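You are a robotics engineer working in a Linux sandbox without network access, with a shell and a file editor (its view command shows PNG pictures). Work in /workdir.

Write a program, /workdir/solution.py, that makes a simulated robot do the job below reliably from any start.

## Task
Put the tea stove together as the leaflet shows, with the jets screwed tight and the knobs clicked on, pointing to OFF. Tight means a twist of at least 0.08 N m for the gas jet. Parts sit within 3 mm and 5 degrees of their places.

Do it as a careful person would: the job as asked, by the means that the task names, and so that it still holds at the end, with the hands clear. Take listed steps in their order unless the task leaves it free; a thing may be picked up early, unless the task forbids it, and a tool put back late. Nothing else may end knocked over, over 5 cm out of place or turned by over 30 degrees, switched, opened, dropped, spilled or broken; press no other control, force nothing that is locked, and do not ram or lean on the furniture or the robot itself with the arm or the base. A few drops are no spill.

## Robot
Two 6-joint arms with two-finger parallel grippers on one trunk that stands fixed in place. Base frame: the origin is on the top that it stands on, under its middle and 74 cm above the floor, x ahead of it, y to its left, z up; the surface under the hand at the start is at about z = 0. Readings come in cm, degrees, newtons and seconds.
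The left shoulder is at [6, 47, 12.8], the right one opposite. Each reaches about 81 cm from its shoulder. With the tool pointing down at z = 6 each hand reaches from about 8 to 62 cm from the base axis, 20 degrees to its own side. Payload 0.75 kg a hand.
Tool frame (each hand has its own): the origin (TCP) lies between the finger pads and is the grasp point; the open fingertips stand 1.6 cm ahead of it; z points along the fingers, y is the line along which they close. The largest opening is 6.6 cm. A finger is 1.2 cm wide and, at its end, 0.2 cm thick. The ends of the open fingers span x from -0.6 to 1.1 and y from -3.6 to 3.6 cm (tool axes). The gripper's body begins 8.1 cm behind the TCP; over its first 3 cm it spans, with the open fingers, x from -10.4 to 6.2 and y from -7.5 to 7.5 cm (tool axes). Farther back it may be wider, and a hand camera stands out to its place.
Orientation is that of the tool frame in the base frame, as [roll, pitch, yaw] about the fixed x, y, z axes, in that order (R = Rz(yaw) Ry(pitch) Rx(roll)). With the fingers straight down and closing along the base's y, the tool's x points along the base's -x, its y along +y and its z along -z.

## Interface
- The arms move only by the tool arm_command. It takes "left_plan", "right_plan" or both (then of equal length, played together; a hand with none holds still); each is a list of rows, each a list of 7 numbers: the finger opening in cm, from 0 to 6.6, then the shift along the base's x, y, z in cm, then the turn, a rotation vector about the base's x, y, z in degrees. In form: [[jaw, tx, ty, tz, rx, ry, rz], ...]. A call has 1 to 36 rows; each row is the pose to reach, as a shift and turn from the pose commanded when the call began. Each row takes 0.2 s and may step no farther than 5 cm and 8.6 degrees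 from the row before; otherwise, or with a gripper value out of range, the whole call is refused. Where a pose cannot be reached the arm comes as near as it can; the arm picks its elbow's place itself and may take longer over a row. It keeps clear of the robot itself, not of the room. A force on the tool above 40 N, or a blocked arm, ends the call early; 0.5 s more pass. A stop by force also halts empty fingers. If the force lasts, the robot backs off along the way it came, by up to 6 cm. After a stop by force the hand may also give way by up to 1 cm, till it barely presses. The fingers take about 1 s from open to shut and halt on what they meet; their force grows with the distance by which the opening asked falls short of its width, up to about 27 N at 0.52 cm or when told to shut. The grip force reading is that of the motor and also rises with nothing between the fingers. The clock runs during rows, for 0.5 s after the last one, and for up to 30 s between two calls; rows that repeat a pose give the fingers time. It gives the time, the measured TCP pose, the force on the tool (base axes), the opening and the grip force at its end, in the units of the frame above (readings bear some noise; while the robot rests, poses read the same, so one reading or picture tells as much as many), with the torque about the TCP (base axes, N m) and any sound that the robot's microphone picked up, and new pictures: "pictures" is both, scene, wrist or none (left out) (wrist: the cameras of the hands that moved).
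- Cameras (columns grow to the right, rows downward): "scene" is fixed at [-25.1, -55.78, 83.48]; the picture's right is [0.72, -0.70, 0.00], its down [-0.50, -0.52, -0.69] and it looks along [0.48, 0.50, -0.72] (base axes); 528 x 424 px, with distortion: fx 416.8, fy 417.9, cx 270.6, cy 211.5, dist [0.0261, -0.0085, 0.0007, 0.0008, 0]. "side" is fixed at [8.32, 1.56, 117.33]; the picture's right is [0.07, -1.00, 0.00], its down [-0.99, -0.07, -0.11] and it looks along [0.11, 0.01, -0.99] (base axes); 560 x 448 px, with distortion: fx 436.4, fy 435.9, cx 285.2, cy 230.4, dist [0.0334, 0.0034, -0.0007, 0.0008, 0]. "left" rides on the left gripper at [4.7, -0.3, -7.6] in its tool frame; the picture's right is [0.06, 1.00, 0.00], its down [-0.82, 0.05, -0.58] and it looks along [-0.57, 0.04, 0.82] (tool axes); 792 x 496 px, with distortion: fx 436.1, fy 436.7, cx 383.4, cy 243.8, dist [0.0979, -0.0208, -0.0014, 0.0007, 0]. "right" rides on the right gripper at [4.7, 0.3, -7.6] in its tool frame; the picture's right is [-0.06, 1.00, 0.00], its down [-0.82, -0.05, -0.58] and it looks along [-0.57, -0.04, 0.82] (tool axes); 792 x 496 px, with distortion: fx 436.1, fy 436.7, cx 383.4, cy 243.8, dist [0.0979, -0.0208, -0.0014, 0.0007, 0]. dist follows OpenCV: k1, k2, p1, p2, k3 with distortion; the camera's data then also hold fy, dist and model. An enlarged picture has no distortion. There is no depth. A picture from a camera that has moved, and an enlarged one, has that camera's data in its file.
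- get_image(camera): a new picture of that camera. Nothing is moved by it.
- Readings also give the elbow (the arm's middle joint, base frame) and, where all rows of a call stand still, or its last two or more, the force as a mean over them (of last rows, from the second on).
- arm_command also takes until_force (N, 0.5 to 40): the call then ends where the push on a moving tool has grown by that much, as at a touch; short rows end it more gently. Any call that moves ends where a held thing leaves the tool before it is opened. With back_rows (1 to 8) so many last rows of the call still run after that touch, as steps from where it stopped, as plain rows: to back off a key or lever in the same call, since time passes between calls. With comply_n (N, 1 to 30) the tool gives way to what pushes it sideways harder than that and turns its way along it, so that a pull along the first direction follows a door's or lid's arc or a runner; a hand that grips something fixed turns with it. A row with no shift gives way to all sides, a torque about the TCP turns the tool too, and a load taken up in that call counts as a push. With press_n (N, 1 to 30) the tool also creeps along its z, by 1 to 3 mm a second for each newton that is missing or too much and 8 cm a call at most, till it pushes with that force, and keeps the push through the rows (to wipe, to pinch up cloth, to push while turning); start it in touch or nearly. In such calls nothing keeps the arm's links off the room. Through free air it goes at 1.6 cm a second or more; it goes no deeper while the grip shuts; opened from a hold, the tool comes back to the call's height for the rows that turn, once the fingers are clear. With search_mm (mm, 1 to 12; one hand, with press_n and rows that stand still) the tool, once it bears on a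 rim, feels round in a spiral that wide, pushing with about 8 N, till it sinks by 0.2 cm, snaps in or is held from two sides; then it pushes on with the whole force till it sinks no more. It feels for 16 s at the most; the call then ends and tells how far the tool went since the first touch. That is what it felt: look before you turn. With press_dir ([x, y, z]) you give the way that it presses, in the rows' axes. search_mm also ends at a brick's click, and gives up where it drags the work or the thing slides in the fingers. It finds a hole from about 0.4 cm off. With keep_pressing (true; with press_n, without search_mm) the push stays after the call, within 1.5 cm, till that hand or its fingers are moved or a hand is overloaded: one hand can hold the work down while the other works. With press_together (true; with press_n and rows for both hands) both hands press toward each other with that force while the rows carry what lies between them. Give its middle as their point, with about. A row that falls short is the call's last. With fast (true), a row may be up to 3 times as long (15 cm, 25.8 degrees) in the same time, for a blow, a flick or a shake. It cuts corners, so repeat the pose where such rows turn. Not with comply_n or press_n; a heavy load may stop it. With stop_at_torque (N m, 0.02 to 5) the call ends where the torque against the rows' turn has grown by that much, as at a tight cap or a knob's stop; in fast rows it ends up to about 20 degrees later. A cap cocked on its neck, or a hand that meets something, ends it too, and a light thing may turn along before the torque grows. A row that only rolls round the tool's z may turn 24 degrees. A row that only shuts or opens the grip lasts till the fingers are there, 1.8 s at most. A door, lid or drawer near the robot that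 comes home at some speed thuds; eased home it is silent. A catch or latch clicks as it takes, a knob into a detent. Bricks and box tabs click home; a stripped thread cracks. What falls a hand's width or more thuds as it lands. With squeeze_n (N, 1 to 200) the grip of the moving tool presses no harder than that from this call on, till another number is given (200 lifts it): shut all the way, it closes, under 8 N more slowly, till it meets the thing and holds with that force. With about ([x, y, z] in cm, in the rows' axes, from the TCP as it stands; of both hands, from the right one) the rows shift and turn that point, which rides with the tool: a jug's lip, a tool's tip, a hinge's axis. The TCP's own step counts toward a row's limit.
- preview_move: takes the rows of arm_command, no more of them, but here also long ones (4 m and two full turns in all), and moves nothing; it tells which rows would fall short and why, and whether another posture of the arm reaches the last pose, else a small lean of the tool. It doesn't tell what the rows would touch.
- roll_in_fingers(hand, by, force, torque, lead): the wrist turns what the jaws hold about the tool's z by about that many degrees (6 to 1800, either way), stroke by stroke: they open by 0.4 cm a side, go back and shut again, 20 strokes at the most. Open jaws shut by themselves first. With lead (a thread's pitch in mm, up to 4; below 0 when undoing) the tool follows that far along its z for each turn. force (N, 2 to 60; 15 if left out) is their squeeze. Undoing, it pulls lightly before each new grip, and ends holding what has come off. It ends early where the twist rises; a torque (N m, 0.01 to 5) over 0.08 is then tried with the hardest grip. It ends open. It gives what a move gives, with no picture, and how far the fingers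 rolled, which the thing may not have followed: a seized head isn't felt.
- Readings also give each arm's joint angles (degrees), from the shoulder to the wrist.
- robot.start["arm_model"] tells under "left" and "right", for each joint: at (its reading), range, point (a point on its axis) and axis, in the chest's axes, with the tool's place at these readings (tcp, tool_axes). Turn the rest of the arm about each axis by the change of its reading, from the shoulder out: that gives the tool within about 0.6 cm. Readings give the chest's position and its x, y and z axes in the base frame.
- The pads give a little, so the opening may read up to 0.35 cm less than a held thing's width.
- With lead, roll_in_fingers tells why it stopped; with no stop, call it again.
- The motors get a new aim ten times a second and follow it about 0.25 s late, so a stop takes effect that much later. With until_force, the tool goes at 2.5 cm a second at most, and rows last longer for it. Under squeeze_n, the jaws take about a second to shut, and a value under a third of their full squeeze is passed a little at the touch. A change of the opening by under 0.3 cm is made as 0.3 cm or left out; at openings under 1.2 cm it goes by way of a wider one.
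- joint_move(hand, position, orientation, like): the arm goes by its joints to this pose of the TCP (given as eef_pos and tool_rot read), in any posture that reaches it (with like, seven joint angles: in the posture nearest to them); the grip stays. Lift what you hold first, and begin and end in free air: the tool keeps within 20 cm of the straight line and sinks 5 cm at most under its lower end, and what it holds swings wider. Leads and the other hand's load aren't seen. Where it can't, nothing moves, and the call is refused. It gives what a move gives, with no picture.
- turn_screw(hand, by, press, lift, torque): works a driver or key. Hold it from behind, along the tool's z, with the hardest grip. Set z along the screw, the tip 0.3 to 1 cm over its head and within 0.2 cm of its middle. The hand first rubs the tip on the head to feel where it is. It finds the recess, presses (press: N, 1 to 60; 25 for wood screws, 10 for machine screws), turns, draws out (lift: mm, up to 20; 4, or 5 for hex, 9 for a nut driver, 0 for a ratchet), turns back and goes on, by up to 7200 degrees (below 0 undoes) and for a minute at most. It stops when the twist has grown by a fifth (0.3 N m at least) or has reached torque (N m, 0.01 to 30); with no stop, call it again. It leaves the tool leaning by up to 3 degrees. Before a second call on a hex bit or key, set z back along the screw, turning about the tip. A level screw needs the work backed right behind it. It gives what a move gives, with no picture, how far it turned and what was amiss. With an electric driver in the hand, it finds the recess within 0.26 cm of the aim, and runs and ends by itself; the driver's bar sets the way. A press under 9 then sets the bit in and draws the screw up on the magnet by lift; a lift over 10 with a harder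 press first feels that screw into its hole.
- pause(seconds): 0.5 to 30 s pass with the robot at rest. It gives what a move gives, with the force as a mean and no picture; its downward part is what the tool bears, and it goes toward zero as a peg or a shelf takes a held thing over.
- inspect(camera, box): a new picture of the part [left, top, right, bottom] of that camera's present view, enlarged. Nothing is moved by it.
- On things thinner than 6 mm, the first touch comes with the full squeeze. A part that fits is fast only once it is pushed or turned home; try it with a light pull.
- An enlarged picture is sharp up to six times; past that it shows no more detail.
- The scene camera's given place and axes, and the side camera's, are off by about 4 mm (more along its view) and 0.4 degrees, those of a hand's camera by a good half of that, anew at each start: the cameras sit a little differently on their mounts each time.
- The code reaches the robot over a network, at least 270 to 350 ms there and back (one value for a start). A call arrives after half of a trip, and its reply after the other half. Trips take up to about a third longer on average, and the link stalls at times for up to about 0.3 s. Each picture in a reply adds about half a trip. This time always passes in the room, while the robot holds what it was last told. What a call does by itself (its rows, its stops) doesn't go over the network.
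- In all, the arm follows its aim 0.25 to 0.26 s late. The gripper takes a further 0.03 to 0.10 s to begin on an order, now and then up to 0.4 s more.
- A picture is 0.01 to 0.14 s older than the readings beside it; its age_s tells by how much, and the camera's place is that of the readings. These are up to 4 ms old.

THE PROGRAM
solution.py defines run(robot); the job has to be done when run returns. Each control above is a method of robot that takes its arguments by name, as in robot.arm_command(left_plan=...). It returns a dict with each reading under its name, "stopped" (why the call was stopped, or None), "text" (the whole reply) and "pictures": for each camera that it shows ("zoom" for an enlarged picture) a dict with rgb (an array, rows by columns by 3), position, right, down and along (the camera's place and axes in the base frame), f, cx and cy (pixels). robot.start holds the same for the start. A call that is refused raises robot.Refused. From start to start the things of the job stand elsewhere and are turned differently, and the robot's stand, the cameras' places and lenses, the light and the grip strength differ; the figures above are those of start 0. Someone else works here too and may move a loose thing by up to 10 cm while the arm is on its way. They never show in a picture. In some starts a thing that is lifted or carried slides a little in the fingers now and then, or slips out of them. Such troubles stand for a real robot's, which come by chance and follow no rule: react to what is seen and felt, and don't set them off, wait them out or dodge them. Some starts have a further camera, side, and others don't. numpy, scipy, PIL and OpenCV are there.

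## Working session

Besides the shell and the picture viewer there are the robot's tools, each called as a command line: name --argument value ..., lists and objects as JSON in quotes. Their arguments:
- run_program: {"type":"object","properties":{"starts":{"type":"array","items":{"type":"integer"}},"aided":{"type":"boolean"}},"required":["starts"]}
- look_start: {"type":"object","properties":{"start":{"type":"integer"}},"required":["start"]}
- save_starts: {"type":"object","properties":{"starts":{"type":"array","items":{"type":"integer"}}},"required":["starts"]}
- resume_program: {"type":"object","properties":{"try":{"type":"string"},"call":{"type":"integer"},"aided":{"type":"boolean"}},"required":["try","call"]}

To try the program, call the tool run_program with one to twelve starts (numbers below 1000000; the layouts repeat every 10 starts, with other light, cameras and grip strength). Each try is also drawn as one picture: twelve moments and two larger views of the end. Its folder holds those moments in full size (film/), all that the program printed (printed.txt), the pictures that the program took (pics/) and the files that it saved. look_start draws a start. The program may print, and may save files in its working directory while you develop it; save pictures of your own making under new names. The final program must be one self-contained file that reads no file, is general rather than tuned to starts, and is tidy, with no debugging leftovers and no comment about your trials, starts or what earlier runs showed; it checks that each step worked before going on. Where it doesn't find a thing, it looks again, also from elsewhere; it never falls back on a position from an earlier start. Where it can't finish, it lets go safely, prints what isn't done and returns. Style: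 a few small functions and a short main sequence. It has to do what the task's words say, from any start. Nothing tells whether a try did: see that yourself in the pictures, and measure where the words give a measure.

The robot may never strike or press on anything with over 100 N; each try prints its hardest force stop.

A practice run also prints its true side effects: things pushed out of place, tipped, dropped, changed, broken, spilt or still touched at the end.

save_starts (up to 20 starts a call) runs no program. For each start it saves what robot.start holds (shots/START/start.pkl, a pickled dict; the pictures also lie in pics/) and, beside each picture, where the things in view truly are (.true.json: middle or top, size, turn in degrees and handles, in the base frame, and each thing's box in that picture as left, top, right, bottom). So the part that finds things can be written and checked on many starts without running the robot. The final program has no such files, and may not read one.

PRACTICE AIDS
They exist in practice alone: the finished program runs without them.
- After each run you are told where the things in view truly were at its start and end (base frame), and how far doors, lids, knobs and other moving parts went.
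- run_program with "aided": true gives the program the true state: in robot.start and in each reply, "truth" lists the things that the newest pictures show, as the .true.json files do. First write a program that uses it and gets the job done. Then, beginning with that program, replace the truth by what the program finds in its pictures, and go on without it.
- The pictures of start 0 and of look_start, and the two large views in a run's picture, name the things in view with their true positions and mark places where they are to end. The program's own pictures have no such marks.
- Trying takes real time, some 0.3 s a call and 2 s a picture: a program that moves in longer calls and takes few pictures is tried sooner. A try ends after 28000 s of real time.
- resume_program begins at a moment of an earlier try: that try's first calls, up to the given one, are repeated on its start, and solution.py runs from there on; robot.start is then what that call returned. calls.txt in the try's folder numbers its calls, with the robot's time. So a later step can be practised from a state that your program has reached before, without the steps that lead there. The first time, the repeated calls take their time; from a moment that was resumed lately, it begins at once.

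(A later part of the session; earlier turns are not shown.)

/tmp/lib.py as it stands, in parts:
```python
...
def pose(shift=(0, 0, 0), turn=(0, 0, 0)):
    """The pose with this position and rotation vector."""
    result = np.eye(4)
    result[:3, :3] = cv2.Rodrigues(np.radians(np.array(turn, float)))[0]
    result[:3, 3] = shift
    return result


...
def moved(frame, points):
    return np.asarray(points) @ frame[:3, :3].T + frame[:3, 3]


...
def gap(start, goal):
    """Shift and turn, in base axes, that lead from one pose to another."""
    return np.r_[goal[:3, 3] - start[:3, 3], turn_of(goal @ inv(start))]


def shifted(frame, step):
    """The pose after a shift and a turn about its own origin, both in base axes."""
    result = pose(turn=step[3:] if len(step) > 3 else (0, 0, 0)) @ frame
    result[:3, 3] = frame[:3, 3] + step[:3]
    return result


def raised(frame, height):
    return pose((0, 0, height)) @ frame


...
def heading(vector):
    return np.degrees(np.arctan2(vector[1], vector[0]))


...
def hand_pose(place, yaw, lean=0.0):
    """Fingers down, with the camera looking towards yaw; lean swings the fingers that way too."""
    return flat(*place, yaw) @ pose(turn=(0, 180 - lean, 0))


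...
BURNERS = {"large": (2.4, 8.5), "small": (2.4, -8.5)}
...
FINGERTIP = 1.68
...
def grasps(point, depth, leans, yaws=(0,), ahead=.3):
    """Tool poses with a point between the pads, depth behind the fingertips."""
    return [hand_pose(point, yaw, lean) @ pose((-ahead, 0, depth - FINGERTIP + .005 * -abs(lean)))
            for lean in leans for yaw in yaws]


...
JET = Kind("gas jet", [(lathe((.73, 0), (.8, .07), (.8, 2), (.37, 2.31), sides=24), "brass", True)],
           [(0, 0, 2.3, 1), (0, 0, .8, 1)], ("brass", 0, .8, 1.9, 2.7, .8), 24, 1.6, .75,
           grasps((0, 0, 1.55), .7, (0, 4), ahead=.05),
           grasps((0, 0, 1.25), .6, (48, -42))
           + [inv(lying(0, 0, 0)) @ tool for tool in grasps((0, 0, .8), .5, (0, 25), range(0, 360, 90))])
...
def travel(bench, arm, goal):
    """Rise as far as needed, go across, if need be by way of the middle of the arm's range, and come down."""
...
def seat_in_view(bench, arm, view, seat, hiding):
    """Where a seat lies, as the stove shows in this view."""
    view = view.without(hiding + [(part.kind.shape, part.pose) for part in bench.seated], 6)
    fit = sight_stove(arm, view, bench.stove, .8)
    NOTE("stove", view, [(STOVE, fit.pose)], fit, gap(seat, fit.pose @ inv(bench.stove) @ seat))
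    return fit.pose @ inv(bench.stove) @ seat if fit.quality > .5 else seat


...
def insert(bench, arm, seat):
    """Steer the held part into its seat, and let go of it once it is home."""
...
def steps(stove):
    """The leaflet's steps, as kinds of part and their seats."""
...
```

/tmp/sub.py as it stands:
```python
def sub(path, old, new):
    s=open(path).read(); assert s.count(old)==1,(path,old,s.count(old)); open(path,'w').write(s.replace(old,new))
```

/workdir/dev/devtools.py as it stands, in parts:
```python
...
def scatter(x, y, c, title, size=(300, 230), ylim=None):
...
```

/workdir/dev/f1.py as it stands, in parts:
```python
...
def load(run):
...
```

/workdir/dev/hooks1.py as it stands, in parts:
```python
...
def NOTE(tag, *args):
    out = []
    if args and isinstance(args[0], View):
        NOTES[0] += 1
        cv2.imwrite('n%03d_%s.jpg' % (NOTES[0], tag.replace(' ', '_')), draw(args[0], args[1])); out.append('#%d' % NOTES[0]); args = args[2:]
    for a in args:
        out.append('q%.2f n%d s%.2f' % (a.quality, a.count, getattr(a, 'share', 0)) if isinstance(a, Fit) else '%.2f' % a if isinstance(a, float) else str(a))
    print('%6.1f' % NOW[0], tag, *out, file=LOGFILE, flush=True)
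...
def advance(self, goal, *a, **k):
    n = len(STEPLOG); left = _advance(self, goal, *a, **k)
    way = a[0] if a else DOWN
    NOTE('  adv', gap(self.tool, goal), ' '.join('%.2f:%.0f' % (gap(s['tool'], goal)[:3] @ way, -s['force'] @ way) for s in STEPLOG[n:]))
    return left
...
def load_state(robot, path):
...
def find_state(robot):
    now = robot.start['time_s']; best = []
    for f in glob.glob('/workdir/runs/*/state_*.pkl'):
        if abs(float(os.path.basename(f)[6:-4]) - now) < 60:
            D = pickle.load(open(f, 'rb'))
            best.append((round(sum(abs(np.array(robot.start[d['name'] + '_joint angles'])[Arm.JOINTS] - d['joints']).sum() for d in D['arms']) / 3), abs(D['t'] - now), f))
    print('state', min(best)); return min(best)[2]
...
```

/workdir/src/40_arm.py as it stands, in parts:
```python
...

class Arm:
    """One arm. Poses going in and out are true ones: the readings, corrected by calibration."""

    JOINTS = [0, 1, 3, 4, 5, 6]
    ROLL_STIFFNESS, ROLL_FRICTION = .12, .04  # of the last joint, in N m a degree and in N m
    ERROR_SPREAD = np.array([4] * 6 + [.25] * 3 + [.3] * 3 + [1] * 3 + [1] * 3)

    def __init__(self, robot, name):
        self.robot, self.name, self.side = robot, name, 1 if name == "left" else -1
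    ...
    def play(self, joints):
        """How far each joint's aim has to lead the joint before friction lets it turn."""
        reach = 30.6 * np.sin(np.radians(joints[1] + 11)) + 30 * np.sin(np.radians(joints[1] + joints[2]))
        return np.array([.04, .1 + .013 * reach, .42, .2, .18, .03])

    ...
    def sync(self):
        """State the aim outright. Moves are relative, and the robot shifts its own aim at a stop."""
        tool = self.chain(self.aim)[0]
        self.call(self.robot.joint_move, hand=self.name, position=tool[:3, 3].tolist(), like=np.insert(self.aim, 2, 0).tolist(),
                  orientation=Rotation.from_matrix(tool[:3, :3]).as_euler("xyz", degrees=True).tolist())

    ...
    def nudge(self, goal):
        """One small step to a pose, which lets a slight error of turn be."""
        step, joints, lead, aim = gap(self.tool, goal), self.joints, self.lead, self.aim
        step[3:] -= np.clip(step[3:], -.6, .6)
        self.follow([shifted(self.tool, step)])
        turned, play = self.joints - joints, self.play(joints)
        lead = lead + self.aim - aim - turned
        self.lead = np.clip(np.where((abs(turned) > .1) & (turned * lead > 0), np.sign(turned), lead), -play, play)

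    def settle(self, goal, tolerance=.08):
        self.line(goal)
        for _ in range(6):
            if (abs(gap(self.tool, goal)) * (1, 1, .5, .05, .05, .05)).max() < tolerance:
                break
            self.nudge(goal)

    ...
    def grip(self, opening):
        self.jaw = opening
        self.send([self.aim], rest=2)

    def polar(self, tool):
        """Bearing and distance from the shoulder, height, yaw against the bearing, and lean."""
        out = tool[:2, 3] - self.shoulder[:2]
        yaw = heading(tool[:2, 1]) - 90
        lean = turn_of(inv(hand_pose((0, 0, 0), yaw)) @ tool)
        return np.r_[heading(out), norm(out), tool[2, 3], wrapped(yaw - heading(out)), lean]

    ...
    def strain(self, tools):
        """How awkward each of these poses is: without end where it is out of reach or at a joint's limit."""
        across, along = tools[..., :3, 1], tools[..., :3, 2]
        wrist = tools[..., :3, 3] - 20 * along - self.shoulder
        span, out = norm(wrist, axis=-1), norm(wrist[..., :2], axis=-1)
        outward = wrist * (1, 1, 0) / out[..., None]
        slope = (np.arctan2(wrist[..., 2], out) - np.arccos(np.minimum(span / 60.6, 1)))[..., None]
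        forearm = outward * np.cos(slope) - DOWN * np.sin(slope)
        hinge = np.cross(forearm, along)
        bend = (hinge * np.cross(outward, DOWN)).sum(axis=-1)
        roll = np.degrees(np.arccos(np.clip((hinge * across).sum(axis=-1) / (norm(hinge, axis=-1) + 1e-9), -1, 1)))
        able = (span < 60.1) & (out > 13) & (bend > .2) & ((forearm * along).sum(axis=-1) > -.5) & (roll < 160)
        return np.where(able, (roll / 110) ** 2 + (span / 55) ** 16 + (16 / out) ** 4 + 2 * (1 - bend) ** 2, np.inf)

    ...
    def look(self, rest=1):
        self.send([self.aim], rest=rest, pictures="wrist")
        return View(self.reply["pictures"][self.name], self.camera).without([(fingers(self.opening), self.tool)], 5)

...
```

View /workdir/v/a.png

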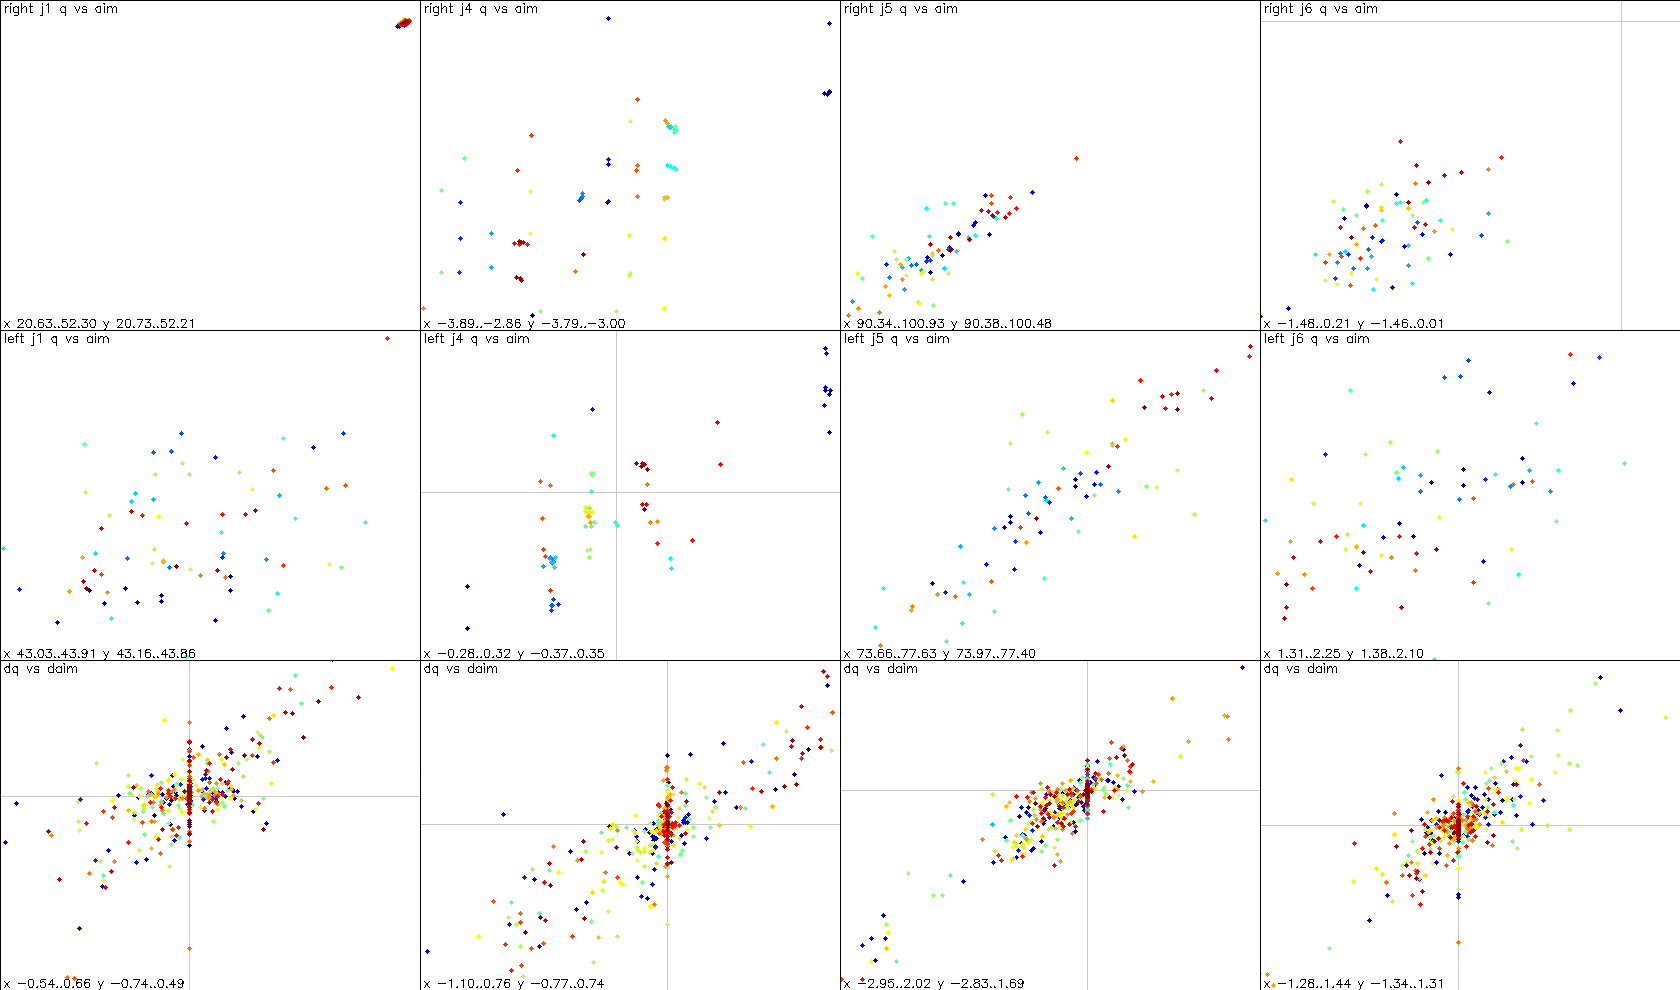

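```bash
cd /workdir/dev; cat > f4.py <<'E'
from f1 import *
ims=[]
for name in ('right','left'):
    R=load('031_start28')[name]; row=[]
    d=np.diff(R,axis=0); ok=(abs(d[:,1:7]).max(axis=1)<7)&(d[:,0]<2)
    for j in (0,1,2,3,4):
        pull=(R[:-1,7+j]+d[:,1+j]+d[:,7+j])[ok]; dq=d[ok,1+j]; da=(d[:,1+j]+d[:,7+j])[ok]; lp=R[:-1,7+j][ok]
        A=np.c_[da,lp-lp.mean(),np.sign(da)]; c=np.linalg.lstsq(A,dq,rcond=None)[0]
        print(name,j+1,'dq = %.2f da + %.2f lag + %.2f sign'%tuple(c),'res %.2f'%(dq-A@c).std())
        row.append(np.vstack([scatter(pull,dq,np.sign(da),'%s j%d dq vs pull'%(name,j+1),(380,250)),scatter(dq,R[1:,7+j][ok],np.sign(da),'lag vs dq',(380,250))]))
    ims.append(np.hstack(row))
cv2.imwrite('../v/a.png',np.vstack(ims))
E
python3 f4.py
```

```text
right 1 dq = 0.33 da + 0.51 lag + -0.01 sign res 0.09
right 2 dq = 0.39 da + 0.51 lag + -0.19 sign res 0.43
right 3 dq = 0.74 da + 1.16 lag + -0.28 sign res 0.72
right 4 dq = 0.42 da + 0.40 lag + 0.00 sign res 0.10
right 5 dq = 0.71 da + 1.02 lag + -0.16 sign res 0.47
left 1 dq = 0.70 da + 0.65 lag + -0.09 sign res 0.10
left 2 dq = 0.23 da + 0.35 lag + -0.03 sign res 0.21
left 3 dq = 0.56 da + 0.96 lag + -0.07 sign res 0.49
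left 4 dq = 0.53 da + 0.72 lag + -0.01 sign res 0.08
left 5 dq = 0.65 da + 1.11 lag + -0.06 sign res 0.37
```

View /workdir/v/a.png

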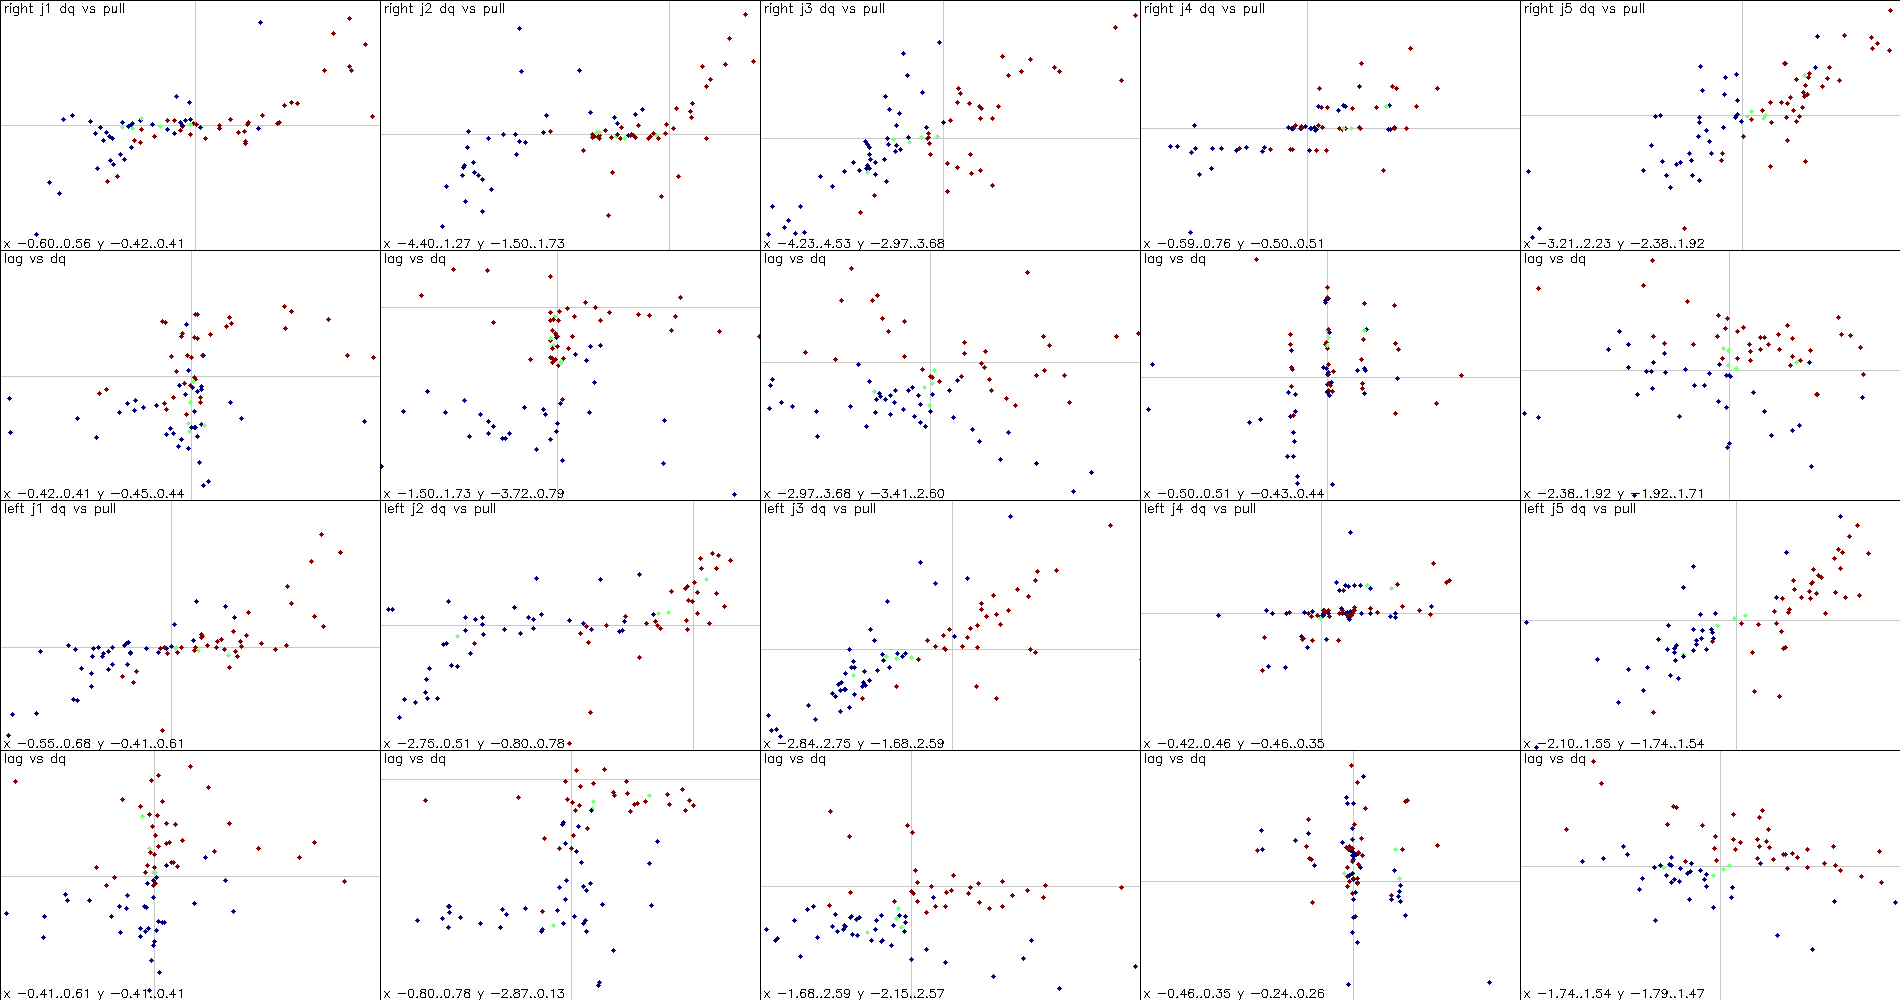

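```bash
cd /workdir; python3 - <<'E'
import sys; sys.path.insert(0,'/tmp')
from sub import sub
sub('src/40_arm.py','''        """One small step to a pose, which lets a slight error of turn be."""
        step, joints, lead, aim = gap(self.tool, goal), self.joints, self.lead, self.aim
        step[3:] -= np.clip(step[3:], -.6, .6)
''','''        """One small step to a pose. Sideways the wrist does it, being the finest, at a slight error of turn."""
        step, joints, lead, aim = gap(self.tool, goal), self.joints, self.lead, self.aim
        swing = np.degrees(np.cross(self.tool[:3, 2], step[:3]) / WRIST) * SW[0]
        step[3:] = np.clip(swing, step[3:] - SW[1], step[3:] + SW[1])
''')
sub('src/40_arm.py','''np.array([.04, .1 + .013 * reach, .42, .2, .18, .03])''','''np.array([SW[2], .1 + .013 * reach, .42, SW[3], SW[3], .03])''')
sub('src/40_arm.py','''class Arm:''','''WRIST = 20  # from the wrist's axes to the tool
SW = [1, .9, .12, .18]


class Arm:''')
sub('src/40_arm.py','''- 20 * along -''','''- WRIST * along -''')
E
cat > dev/x6.py <<'E'
def run(robot):
    try:
        bench, first = load_state(robot, find_state(robot))
        for arm, spot in ((bench.arms[1], 'small'), (bench.arms[0], 'large')):
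            p = moved(bench.stove, (*BURNERS[spot], 10)); goal = hand_pose(p, heading(p - arm.shoulder), 0)
            arm.jaw = 6.6; travel(bench, arm, goal)
            NOTE('ARM', arm.name, arm.polar(goal), arm.joints)
            for sw in ([0, .6, .04, .19], [0, .6, .13, .19], [1, .9, .13, .19], [1, .9, .13, .12], [1, 1.5, .13, .15]):
                SW[:] = sw; rng = np.random.default_rng(1); E = []; F = []; arm.sync()
                for k in range(14):
                    g = shifted(goal, rng.uniform(-1, 1, 3) * (.2, .2, .4)); arm.nudge(g); E.append(gap(g, arm.tool)); arm.nudge(g); F.append(gap(g, arm.tool))
                arm.settle(raised(goal, 2)); G = []; n = len(STEPLOG); arm.advance(goal); G = [gap(goal, s['tool'])[:2] for s in STEPLOG[n:]]
                NOTE('RESULT', sw, np.sqrt(np.mean(np.square(E), axis=0)), np.sqrt(np.mean(np.square(F), axis=0)), np.sqrt(np.mean(np.square(G), axis=0)))
    finally:
        pickle.dump(STEPLOG, open('steps.pkl', 'wb'))
E
./build.sh dev/hooks1.py dev/x6.py
```

```text
(no output)
```

resume_program --try "030_start28" --call 113

```text
start 28: the program ran to its end; ended at 667 s after 395 calls; force stops 0; side effects: none; picture: runs/032_start28/film.png
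truly, at the start (base frame, cm): pan support middle [49.0, 35.8, 3.3], turned 17.0 degrees; mixer cup middle [26.9, 39.4, 1.5], turned 99.0 degrees; large flame crown middle [60.1, -32.9, 1.0], turned -90.0 degrees; large burner cap middle [15.1, 33.5, 0.9], turned 3.0 degrees; pan support middle [40.7, -22.8, 3.3], turned -90.0 degrees; mixer cup middle [18.1, 5.9, 1.5], turned -80.0 degrees; small flame crown middle [19.4, 19.2, 1.0], turned -106.0 degrees; small burner cap middle [42.7, -39.0, 0.9], turned 39.0 degrees; spill pan middle [26.1, -19.6, 1.3], turned 165.0 degrees; gas jet middle [36.7, 42.9, 0.8], turned -160.0 degrees; gas knob middle [24.5, 52.0, 1.3], turned 69.0 degrees; gas jet middle [36.1, -39.5, 0.8], turned -66.0 degrees; gas knob middle [25.9, -35.1, 1.3], turned 154.0 degrees
truly, at the end (base frame, cm): pan support middle [49.0, 35.8, 3.3], turned 17.0 degrees; mixer cup middle [26.9, 39.4, 1.5], turned 99.0 degrees; large flame crown middle [60.1, -32.9, 1.0], turned -90.0 degrees; large burner cap middle [15.1, 33.5, 0.9], turned 3.0 degrees; pan support middle [40.7, -22.8, 3.3], turned -90.0 degrees; mixer cup middle [18.1, 5.9, 1.5], turned -80.0 degrees; small flame crown middle [19.4, 19.2, 1.0], turned -106.0 degrees; small burner cap middle [42.7, -39.0, 0.9], turned 39.0 degrees; spill pan middle [26.1, -19.6, 1.3], turned 165.0 degrees; gas jet middle [36.7, 42.9, 0.8], turned -160.0 degrees; gas knob middle [24.5, 52.0, 1.3], turned 69.0 degrees; gas jet middle [36.1, -39.5, 0.8], turned -66.0 degrees; gas knob middle [25.9, -35.1, 1.3], turned 154.0 degrees; leaflet middle [68.2, 0.3, 13.3], turned -91.0 degrees
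state (0, 0.0, '/workdir/runs/030_start28/state_251.2.pkl')
```

```bash
cd /workdir; cut -c1-170 runs/032_start28/notes.txt
```

```text
 257.7 ARM right [50.78 55.89 10.    0.    0.    0.    0.  ] [51.92 49.42 36.72 -3.2  93.26 -1.  ]
 299.6   adv [ 0.05  0.09  0.24  0.61 -0.66  0.08] 1.54:3 1.19:3 0.83:4 0.34:4 0.45:-4 -0.24:4
 299.6 RESULT [0, 0.6, 0.04, 0.19] [0.08 0.11 0.17 0.3  0.4  0.28] [0.08 0.08 0.23 0.3  0.42 0.31] [0.04 0.05]
 337.1   adv [-0.01  0.02  0.24  0.01  0.2  -0.  ] 1.80:4 1.19:3 0.68:3 0.23:3 -0.24:4
 337.1 RESULT [0, 0.6, 0.13, 0.19] [0.07 0.1  0.24 0.41 0.4  0.31] [0.06 0.06 0.21 0.4  0.48 0.28] [0.03 0.06]
 374.7   adv [ 0.09 -0.   -0.03 -0.17 -0.17 -0.15] 1.83:1 0.99:4 0.18:2 0.03:3
 374.7 RESULT [1, 0.9, 0.13, 0.19] [0.08 0.06 0.24 0.61 0.54 0.03] [0.06 0.08 0.17 0.59 0.53 0.04] [0.07 0.11]
 416.6   adv [ 0.08  0.01  0.07 -0.07 -0.38 -0.06] 2.01:3 1.22:3 0.63:3 0.39:-5 0.10:-1 -0.07:4
 416.6 RESULT [1, 0.9, 0.13, 0.12] [0.07 0.08 0.23 0.46 0.39 0.07] [0.05 0.07 0.37 0.59 0.43 0.07] [0.07 0.1 ]
 458.9   adv [-0.04  0.21  0.03  1.99 -1.35  0.24] 1.75:2 1.49:-4 0.40:2 0.13:2 -0.03:-0
 458.9 RESULT [1, 1.5, 0.13, 0.15] [0.1  0.07 0.26 0.41 0.58 0.11] [0.09 0.06 0.37 0.4  0.57 0.1 ] [0.06 0.1 ]
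 476.4 ARM left [-43.65  48.83  10.     0.    -0.     0.     0.  ] [43.55 28.4  74.2  -0.05 75.73  1.81]
 513.6   adv [ 0.01 -0.07  0.03  0.42  0.35 -0.06] 1.75:1 1.42:3 1.19:4 0.68:3 0.46:4 0.26:4 -0.03:3
 513.6 RESULT [0, 0.6, 0.04, 0.19] [0.11 0.09 0.12 0.39 0.41 0.35] [0.11 0.08 0.15 0.33 0.32 0.33] [0.06 0.06]
 551.4   adv [-0.02  0.05  0.04  0.15  0.05 -0.26] 1.55:4 0.86:4 0.50:3 0.14:2 -0.04:2
 551.4 RESULT [0, 0.6, 0.13, 0.19] [0.06 0.1  0.18 0.36 0.43 0.26] [0.09 0.05 0.09 0.34 0.41 0.29] [0.05 0.05]
 589.9   adv [ 0.05  0.02  0.15  0.56  0.36 -0.06] 1.60:2 1.11:2 0.70:4 0.36:2 0.25:4 0.07:3 -0.15:3
 589.9 RESULT [1, 0.9, 0.13, 0.19] [0.05 0.07 0.11 0.4  0.36 0.1 ] [0.05 0.04 0.09 0.45 0.43 0.1 ] [0.08 0.07]
 628.8   adv [-0.04 -0.05  0.08  0.34  0.41 -0.07] 1.81:2 1.51:4 1.15:4 0.90:4 0.62:4 0.40:4 0.13:4 -0.08:2
 628.8 RESULT [1, 0.9, 0.13, 0.12] [0.11 0.07 0.12 0.33 0.52 0.1 ] [0.07 0.08 0.1  0.43 0.56 0.12] [0.04 0.06]
 666.7   adv [-0.09  0.02 -0.03  0.27  0.48  0.13] 1.85:3 1.34:4 0.97:4 0.53:4 0.31:3 0.26:3 0.03:4
 666.7 RESULT [1, 1.5, 0.13, 0.15] [0.07 0.09 0.13 0.67 0.53 0.14] [0.07 0.05 0.06 0.73 0.53 0.1 ] [0.06 0.04]
```

```bash
cd /workdir; python3 - <<'E'
import sys; sys.path.insert(0,'/tmp')
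from sub import sub
sub('src/40_arm.py','''        """One small step to a pose. Sideways the wrist does it, being the finest, at a slight error of turn."""
        step, joints, lead, aim = gap(self.tool, goal), self.joints, self.lead, self.aim
        swing = np.degrees(np.cross(self.tool[:3, 2], step[:3]) / WRIST) * SW[0]
        step[3:] = np.clip(swing, step[3:] - SW[1], step[3:] + SW[1])
''','''        """One small step to a pose, which lets a slight error of turn be."""
        step, joints, lead, aim = gap(self.tool, goal), self.joints, self.lead, self.aim
        step[3:] -= np.clip(step[3:], -.6, .6)
''')
sub('src/40_arm.py','''np.array([SW[2], .1 + .013 * reach, .42, SW[3], SW[3], .03])''','''np.array([.13, .1 + .013 * reach, .42, .19, .18, .03])''')
sub('src/40_arm.py','''SW = [1, .9, .12, .18]
''','')
E
cat > dev/x6.py <<'E'
def run(robot):
    try:
        bench, first = load_state(robot, find_state(robot))
        arm = bench.arms[0]; seat = list(steps(bench.stove))[0][1]
        yaw = heading(seat[:3, 3] - arm.shoulder)
        arm.jaw = 3.1; travel(bench, arm, seat @ grasps((0, 0, 4), 0, [0], [yaw])[0])
        seat = seat_in_view(bench, arm, arm.look(), seat, [(JET.shape, seat)])
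        for tip in (.85, .55, 1.4):
            for ahead in (.3, 0, -.2, -.4, -.6, .7, .9, 1.1):
                goal = seat @ grasps((0, 0, tip), 0, [0], [yaw], ahead)[0]
                arm.settle(goal); a = inv(arm.tool) @ seat
                arm.grip(0); arm.grip(0); b = inv(arm.tool) @ seat
                NOTE('RESULT', tip, ahead, 'before', a[:3, 3] - (0, 0, FINGERTIP), 'after', b[:3, 3] - (0, 0, FINGERTIP), 'w', arm.opening)
                arm.grip(2.8)
    finally:
        pickle.dump(STEPLOG, open('steps.pkl', 'wb'))
E
./build.sh dev/hooks1.py dev/x6.py
```

```text
(no output)
```

resume_program --try "030_start28" --call 288

```text
start 28: the program crashed; ended at 618 s after 73 calls; force stops 1, the hardest at 40 N; side effects: none; picture: runs/033_start28/film.png
truly, at the start (base frame, cm): pan support middle [49.0, 35.8, 3.3], turned 17.0 degrees; mixer cup middle [26.9, 39.4, 1.5], turned 99.0 degrees; large flame crown middle [60.1, -32.9, 1.0], turned -90.0 degrees; large burner cap middle [15.1, 33.5, 0.9], turned 3.0 degrees; pan support middle [40.7, -22.8, 3.3], turned -90.0 degrees; mixer cup middle [18.1, 5.9, 1.5], turned -80.0 degrees; small flame crown middle [19.4, 19.2, 1.0], turned -106.0 degrees; small burner cap middle [42.7, -39.0, 0.9], turned 39.0 degrees; spill pan middle [26.1, -19.6, 1.3], turned 165.0 degrees; gas jet middle [36.7, 42.9, 0.8], turned -160.0 degrees; gas knob middle [24.5, 52.0, 1.3], turned 69.0 degrees; gas jet middle [36.1, -39.5, 0.8], turned -66.0 degrees; gas knob middle [25.9, -35.1, 1.3], turned 154.0 degrees
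truly, at the end (base frame, cm): pan support middle [49.0, 35.8, 3.3], turned 17.0 degrees; mixer cup middle [26.9, 39.4, 1.5], turned 99.0 degrees; large flame crown middle [60.1, -32.9, 1.0], turned -90.0 degrees; large burner cap middle [15.1, 33.5, 0.9], turned 3.0 degrees; pan support middle [40.7, -22.8, 3.3], turned -90.0 degrees; mixer cup middle [18.1, 5.9, 1.5], turned -80.0 degrees; small flame crown middle [19.4, 19.2, 1.0], turned -106.0 degrees; small burner cap middle [42.7, -39.0, 0.9], turned 39.0 degrees; spill pan middle [26.1, -19.6, 1.3], turned 165.0 degrees; gas jet middle [41.9, 13.5, 6.7], turned 32.0 degrees; gas knob middle [24.5, 52.0, 1.3], turned 69.0 degrees; gas jet middle [36.1, -39.5, 0.8], turned -66.0 degrees; gas knob middle [25.9, -35.1, 1.3], turned 154.0 degrees; leaflet middle [68.2, 0.3, 13.3], turned -91.0 degrees
state (1, 0.0, '/workdir/runs/030_start28/state_520.7.pkl')
Traceback (most recent call last):
  File "solution.py", line 1322, in run
    arm.settle(goal); a = inv(arm.tool) @ seat
    ~~~~~~~~~~^^^^^^
  File "solution.py", line 673, in settle
    self.nudge(goal)
    ~~~~~~~~~~^^^^^^
  File "solution.py", line 663, in nudge
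    self.follow([shifted(self.tool, step)])
    ~~~~~~~~~~~^^^^^^^^^^^^^^^^^^^^^^^^^^^^
  File "solution.py", line 650, in follow
    self.send(aims[first:first + 22])
    ~~~~~~~~~^^^^^^^^^^^^^^^^^^^^^^^^
  File "solution.py", line 637, in send
    raise Trouble(f"the {self.name} arm stopped: {self.reply['stopped']}")
<run_path>.Trouble: the left arm stopped: stopped in row 1 (left hand): the force on the tool passed its limit at 40 N (the readings are from after the stop); the commanded pose is now the measured one
```

```bash
cd /workdir; cut -c1-170 runs/033_start28/notes.txt
```

```text
 529.4 stove #1 q0.92 n214 s0.16 [0.01 0.05 0.   0.01 0.1  0.03]
 535.0 RESULT 0.85 0.30 before [0.31 0.01 0.74] after [0.28 0.03 0.72] w 1.47
 544.9 RESULT 0.85 0 before [0.11 0.02 0.86] after [0.1  0.07 0.88] w 1.47
 556.9 RESULT 0.85 -0.20 before [-0.15 -0.04  0.88] after [-0.13  0.04  0.94] w 1.43
 563.7 RESULT 0.85 -0.40 before [-0.36  0.01  0.99] after [-0.34  0.05  1.09] w 1.43
 569.5 RESULT 0.85 -0.60 before [-0.6  -0.09  0.75] after [-0.69  0.07  0.64] w 1.25
 577.0 RESULT 0.85 0.70 before [0.6  0.01 0.71] after [0.54 0.03 0.63] w 1.47
 582.6 RESULT 0.85 0.90 before [0.94 0.04 0.89] after [0.96 0.06 0.89] w 1.45
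 588.4 RESULT 0.85 1.10 before [ 1.07 -0.02  0.82] after [1.1  0.07 0.8 ] w 1.43
 594.4 RESULT 0.55 0.30 before [ 0.3  -0.    0.41] after [0.21 0.06 0.35] w 1.47
 603.1 RESULT 0.55 0 before [0.02 0.   0.6 ] after [0.03 0.06 0.54] w 1.47
 613.0 RESULT 0.55 -0.20 before [-0.25  0.    0.53] after [-0.21  0.02  0.42] w 1.47
 617.8 reply stopped in row 1 (left hand): the force on the tool passed its limit at 40 N (the readings are from after the stop); the commanded pose is now the mea
```

```bash
cd /workdir; ls; wc -l src/*.py; cat build.sh; cat dev/last.py; cat dev/hooks1.py
```

```text
__pycache__
build.sh
dev
mont.py
nn.sh
pics
runs
shots
solution.py
src
src_v0
src_v1
src_v2
start0
states.sh
v
   97 src/10_geometry.py
  155 src/20_shapes.py
  288 src/30_vision.py
  248 src/40_arm.py
   29 src/50_calib.py
  156 src/60_bench.py
  251 src/70_skills.py
 1224 total
#!/bin/bash
# usage: build.sh [dev files...]
cd /workdir; cat src/[1-8]*.py > /tmp/lib.py; cp /tmp/lib.py dev/lib.py
if [ $# -eq 0 ]; then cat /tmp/lib.py src/90_main.py > solution.py; else cat /tmp/lib.py "$@" > solution.py; fi
python3 -m py_compile solution.py
LAST = 13


import pickle, glob, os, time
np.set_printoptions(precision=2, suppress=True, linewidth=220)
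NOTES = [0]; STEPLOG = []; NOW = [0]
def draw(view, items):
    im = np.clip(view.rgb[:, :, ::-1], 0, 255).astype(np.uint8).copy()
    for c in cv2.findContours(view.hidden, cv2.RETR_LIST, cv2.CHAIN_APPROX_SIMPLE)[0]:
        cv2.polylines(im, [c], True, (255, 200, 0), 1)
    for shape, frame in items:
        rim, px, n, con, _ = view.edge_points(shape, frame)
        if not len(rim): continue
        e, w = view.nearest_edges(px, n, con, 2)
        for p, ee, ww in zip(px, e, w):
            cv2.circle(im, (int(p[0] * 16), int(p[1] * 16)), 20, (0, 255, 0) if ww > .4 and norm(ee - p) < 1.5 else (255, 0, 255), -1, cv2.LINE_AA, 4)
    return im
def NOTE(tag, *args):
    out = []
    if args and isinstance(args[0], View):
        NOTES[0] += 1
        cv2.imwrite('n%03d_%s.jpg' % (NOTES[0], tag.replace(' ', '_')), draw(args[0], args[1])); out.append('#%d' % NOTES[0]); args = args[2:]
    for a in args:
        out.append('q%.2f n%d s%.2f' % (a.quality, a.count, getattr(a, 'share', 0)) if isinstance(a, Fit) else '%.2f' % a if isinstance(a, float) else str(a))
    print('%6.1f' % NOW[0], tag, *out, file=LOGFILE, flush=True)
LOGFILE = open('notes.txt', 'w')
_read = Arm.read
def read(self, reply):
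    _read(self, reply); NOW[0] = reply['time_s']
    extra = {k: v for k, v in reply.items() if k not in ('text', 'pictures', 'truth', 'arm_model') and not k.startswith(('left', 'right', 'chest', 'time')) and v is not None and k != 'stops so far'}
    if extra: NOTE('reply', str(extra.get('stopped') or extra)[:150])
    if len(STEPLOG) % 100 == 99: pickle.dump(STEPLOG, open('steps.pkl', 'wb'))
    STEPLOG.append(dict(t=reply['time_s'], arm=self.name, tool=self.tool, force=self.force, opening=self.opening, joints=self.joints, aim=getattr(self, 'aim', None), camera=self.camera, errors=self.errors,
                        pics={k: {q: v for q, v in p.items() if q != 'rgb'} for k, p in reply['pictures'].items()}, truth=reply.get('truth') if reply['pictures'] else None, text=reply['text']))
Arm.read = read
_advance = Arm.advance
def advance(self, goal, *a, **k):
    n = len(STEPLOG); left = _advance(self, goal, *a, **k)
    way = a[0] if a else DOWN
    NOTE('  adv', gap(self.tool, goal), ' '.join('%.2f:%.0f' % (gap(s['tool'], goal)[:3] @ way, -s['force'] @ way) for s in STEPLOG[n:]))
    return left
Arm.advance = advance
_note = Bench.note
def note(self, view):
    before = list(self.loose); t = time.process_time(); _note(self, view)
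    new = [p for p in self.loose if p not in before]
    NOTE('seen', view, [(p.kind.shape, p.pose) for p in new], '%.1fs' % (time.process_time() - t), '; '.join('%s %.1f,%.1f,%.1f q%.2f' % (p.kind.name, *p.middle, p.quality) for p in new))
Bench.note = note
def save_state(bench, k):
    arms = [{a: v for a, v in arm.__dict__.items() if a not in ('robot', 'reply', 'held')} for arm in bench.arms]
    parts = lambda ps: [(p.kind.name, p.pose, p.quality) for p in ps]
    pickle.dump(dict(arms=arms, stove=bench.stove, loose=parts(bench.loose), seated=parts(bench.seated), k=k, t=NOW[0]), open('state_%.1f.pkl' % NOW[0], 'wb'))
    NOTE('STATE', k)
def load_state(robot, path):
    D = pickle.load(open(path, 'rb')); arms = []
    for d in D['arms']:
        arm = Arm.__new__(Arm); arm.__dict__.update(d); arm.robot = robot; arm.held = None
        if robot is not None: arm.read(robot.start)
        arms.append(arm)
    bench = Bench(arms, D['stove']); kinds = {k.name: k for k in KINDS}
    bench.loose, bench.seated = ([Part(kinds[n], p, q) for n, p, q in D[w]] for w in ('loose', 'seated'))
    bench.loose = [p for p in bench.loose if p.quality > .6]
    return bench, D['k']
def find_state(robot):
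    now = robot.start['time_s']; best = []
    for f in glob.glob('/workdir/runs/*/state_*.pkl'):
        if abs(float(os.path.basename(f)[6:-4]) - now) < 60:
            D = pickle.load(open(f, 'rb'))
            best.append((round(sum(abs(np.array(robot.start[d['name'] + '_joint angles'])[Arm.JOINTS] - d['joints']).sum() for d in D['arms']) / 3), abs(D['t'] - now), f))
    print('state', min(best)); return min(best)[2]
def run(robot):
    t0 = time.time()
    try:
        if robot.start['time_s'] > 1:
            bench, first = load_state(robot, find_state(robot))
        else:
            bench, first = get_ready(robot), 0
        for k, (kind, seat) in list(enumerate(steps(bench.stove)))[first:LAST]:
            save_state(bench, k)
            if not install(bench, kind, seat):
                print('TROUBLE', k, kind.name); NOTE('TROUBLE', k, kind.name); break
        else: save_state(bench, LAST); print('ALL DONE')
        for arm in bench.arms: travel(bench, arm, arm.rest)
    except Trouble as e:
        print('TROUBLE', e); NOTE('TROUBLE', e)
    finally:
        print('real %.0fs, cpu %.0fs, sim %.0fs, calls %d' % (time.time() - t0, time.process_time(), NOW[0], len(STEPLOG)))
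        pickle.dump(STEPLOG, open('steps.pkl', 'wb'))
```

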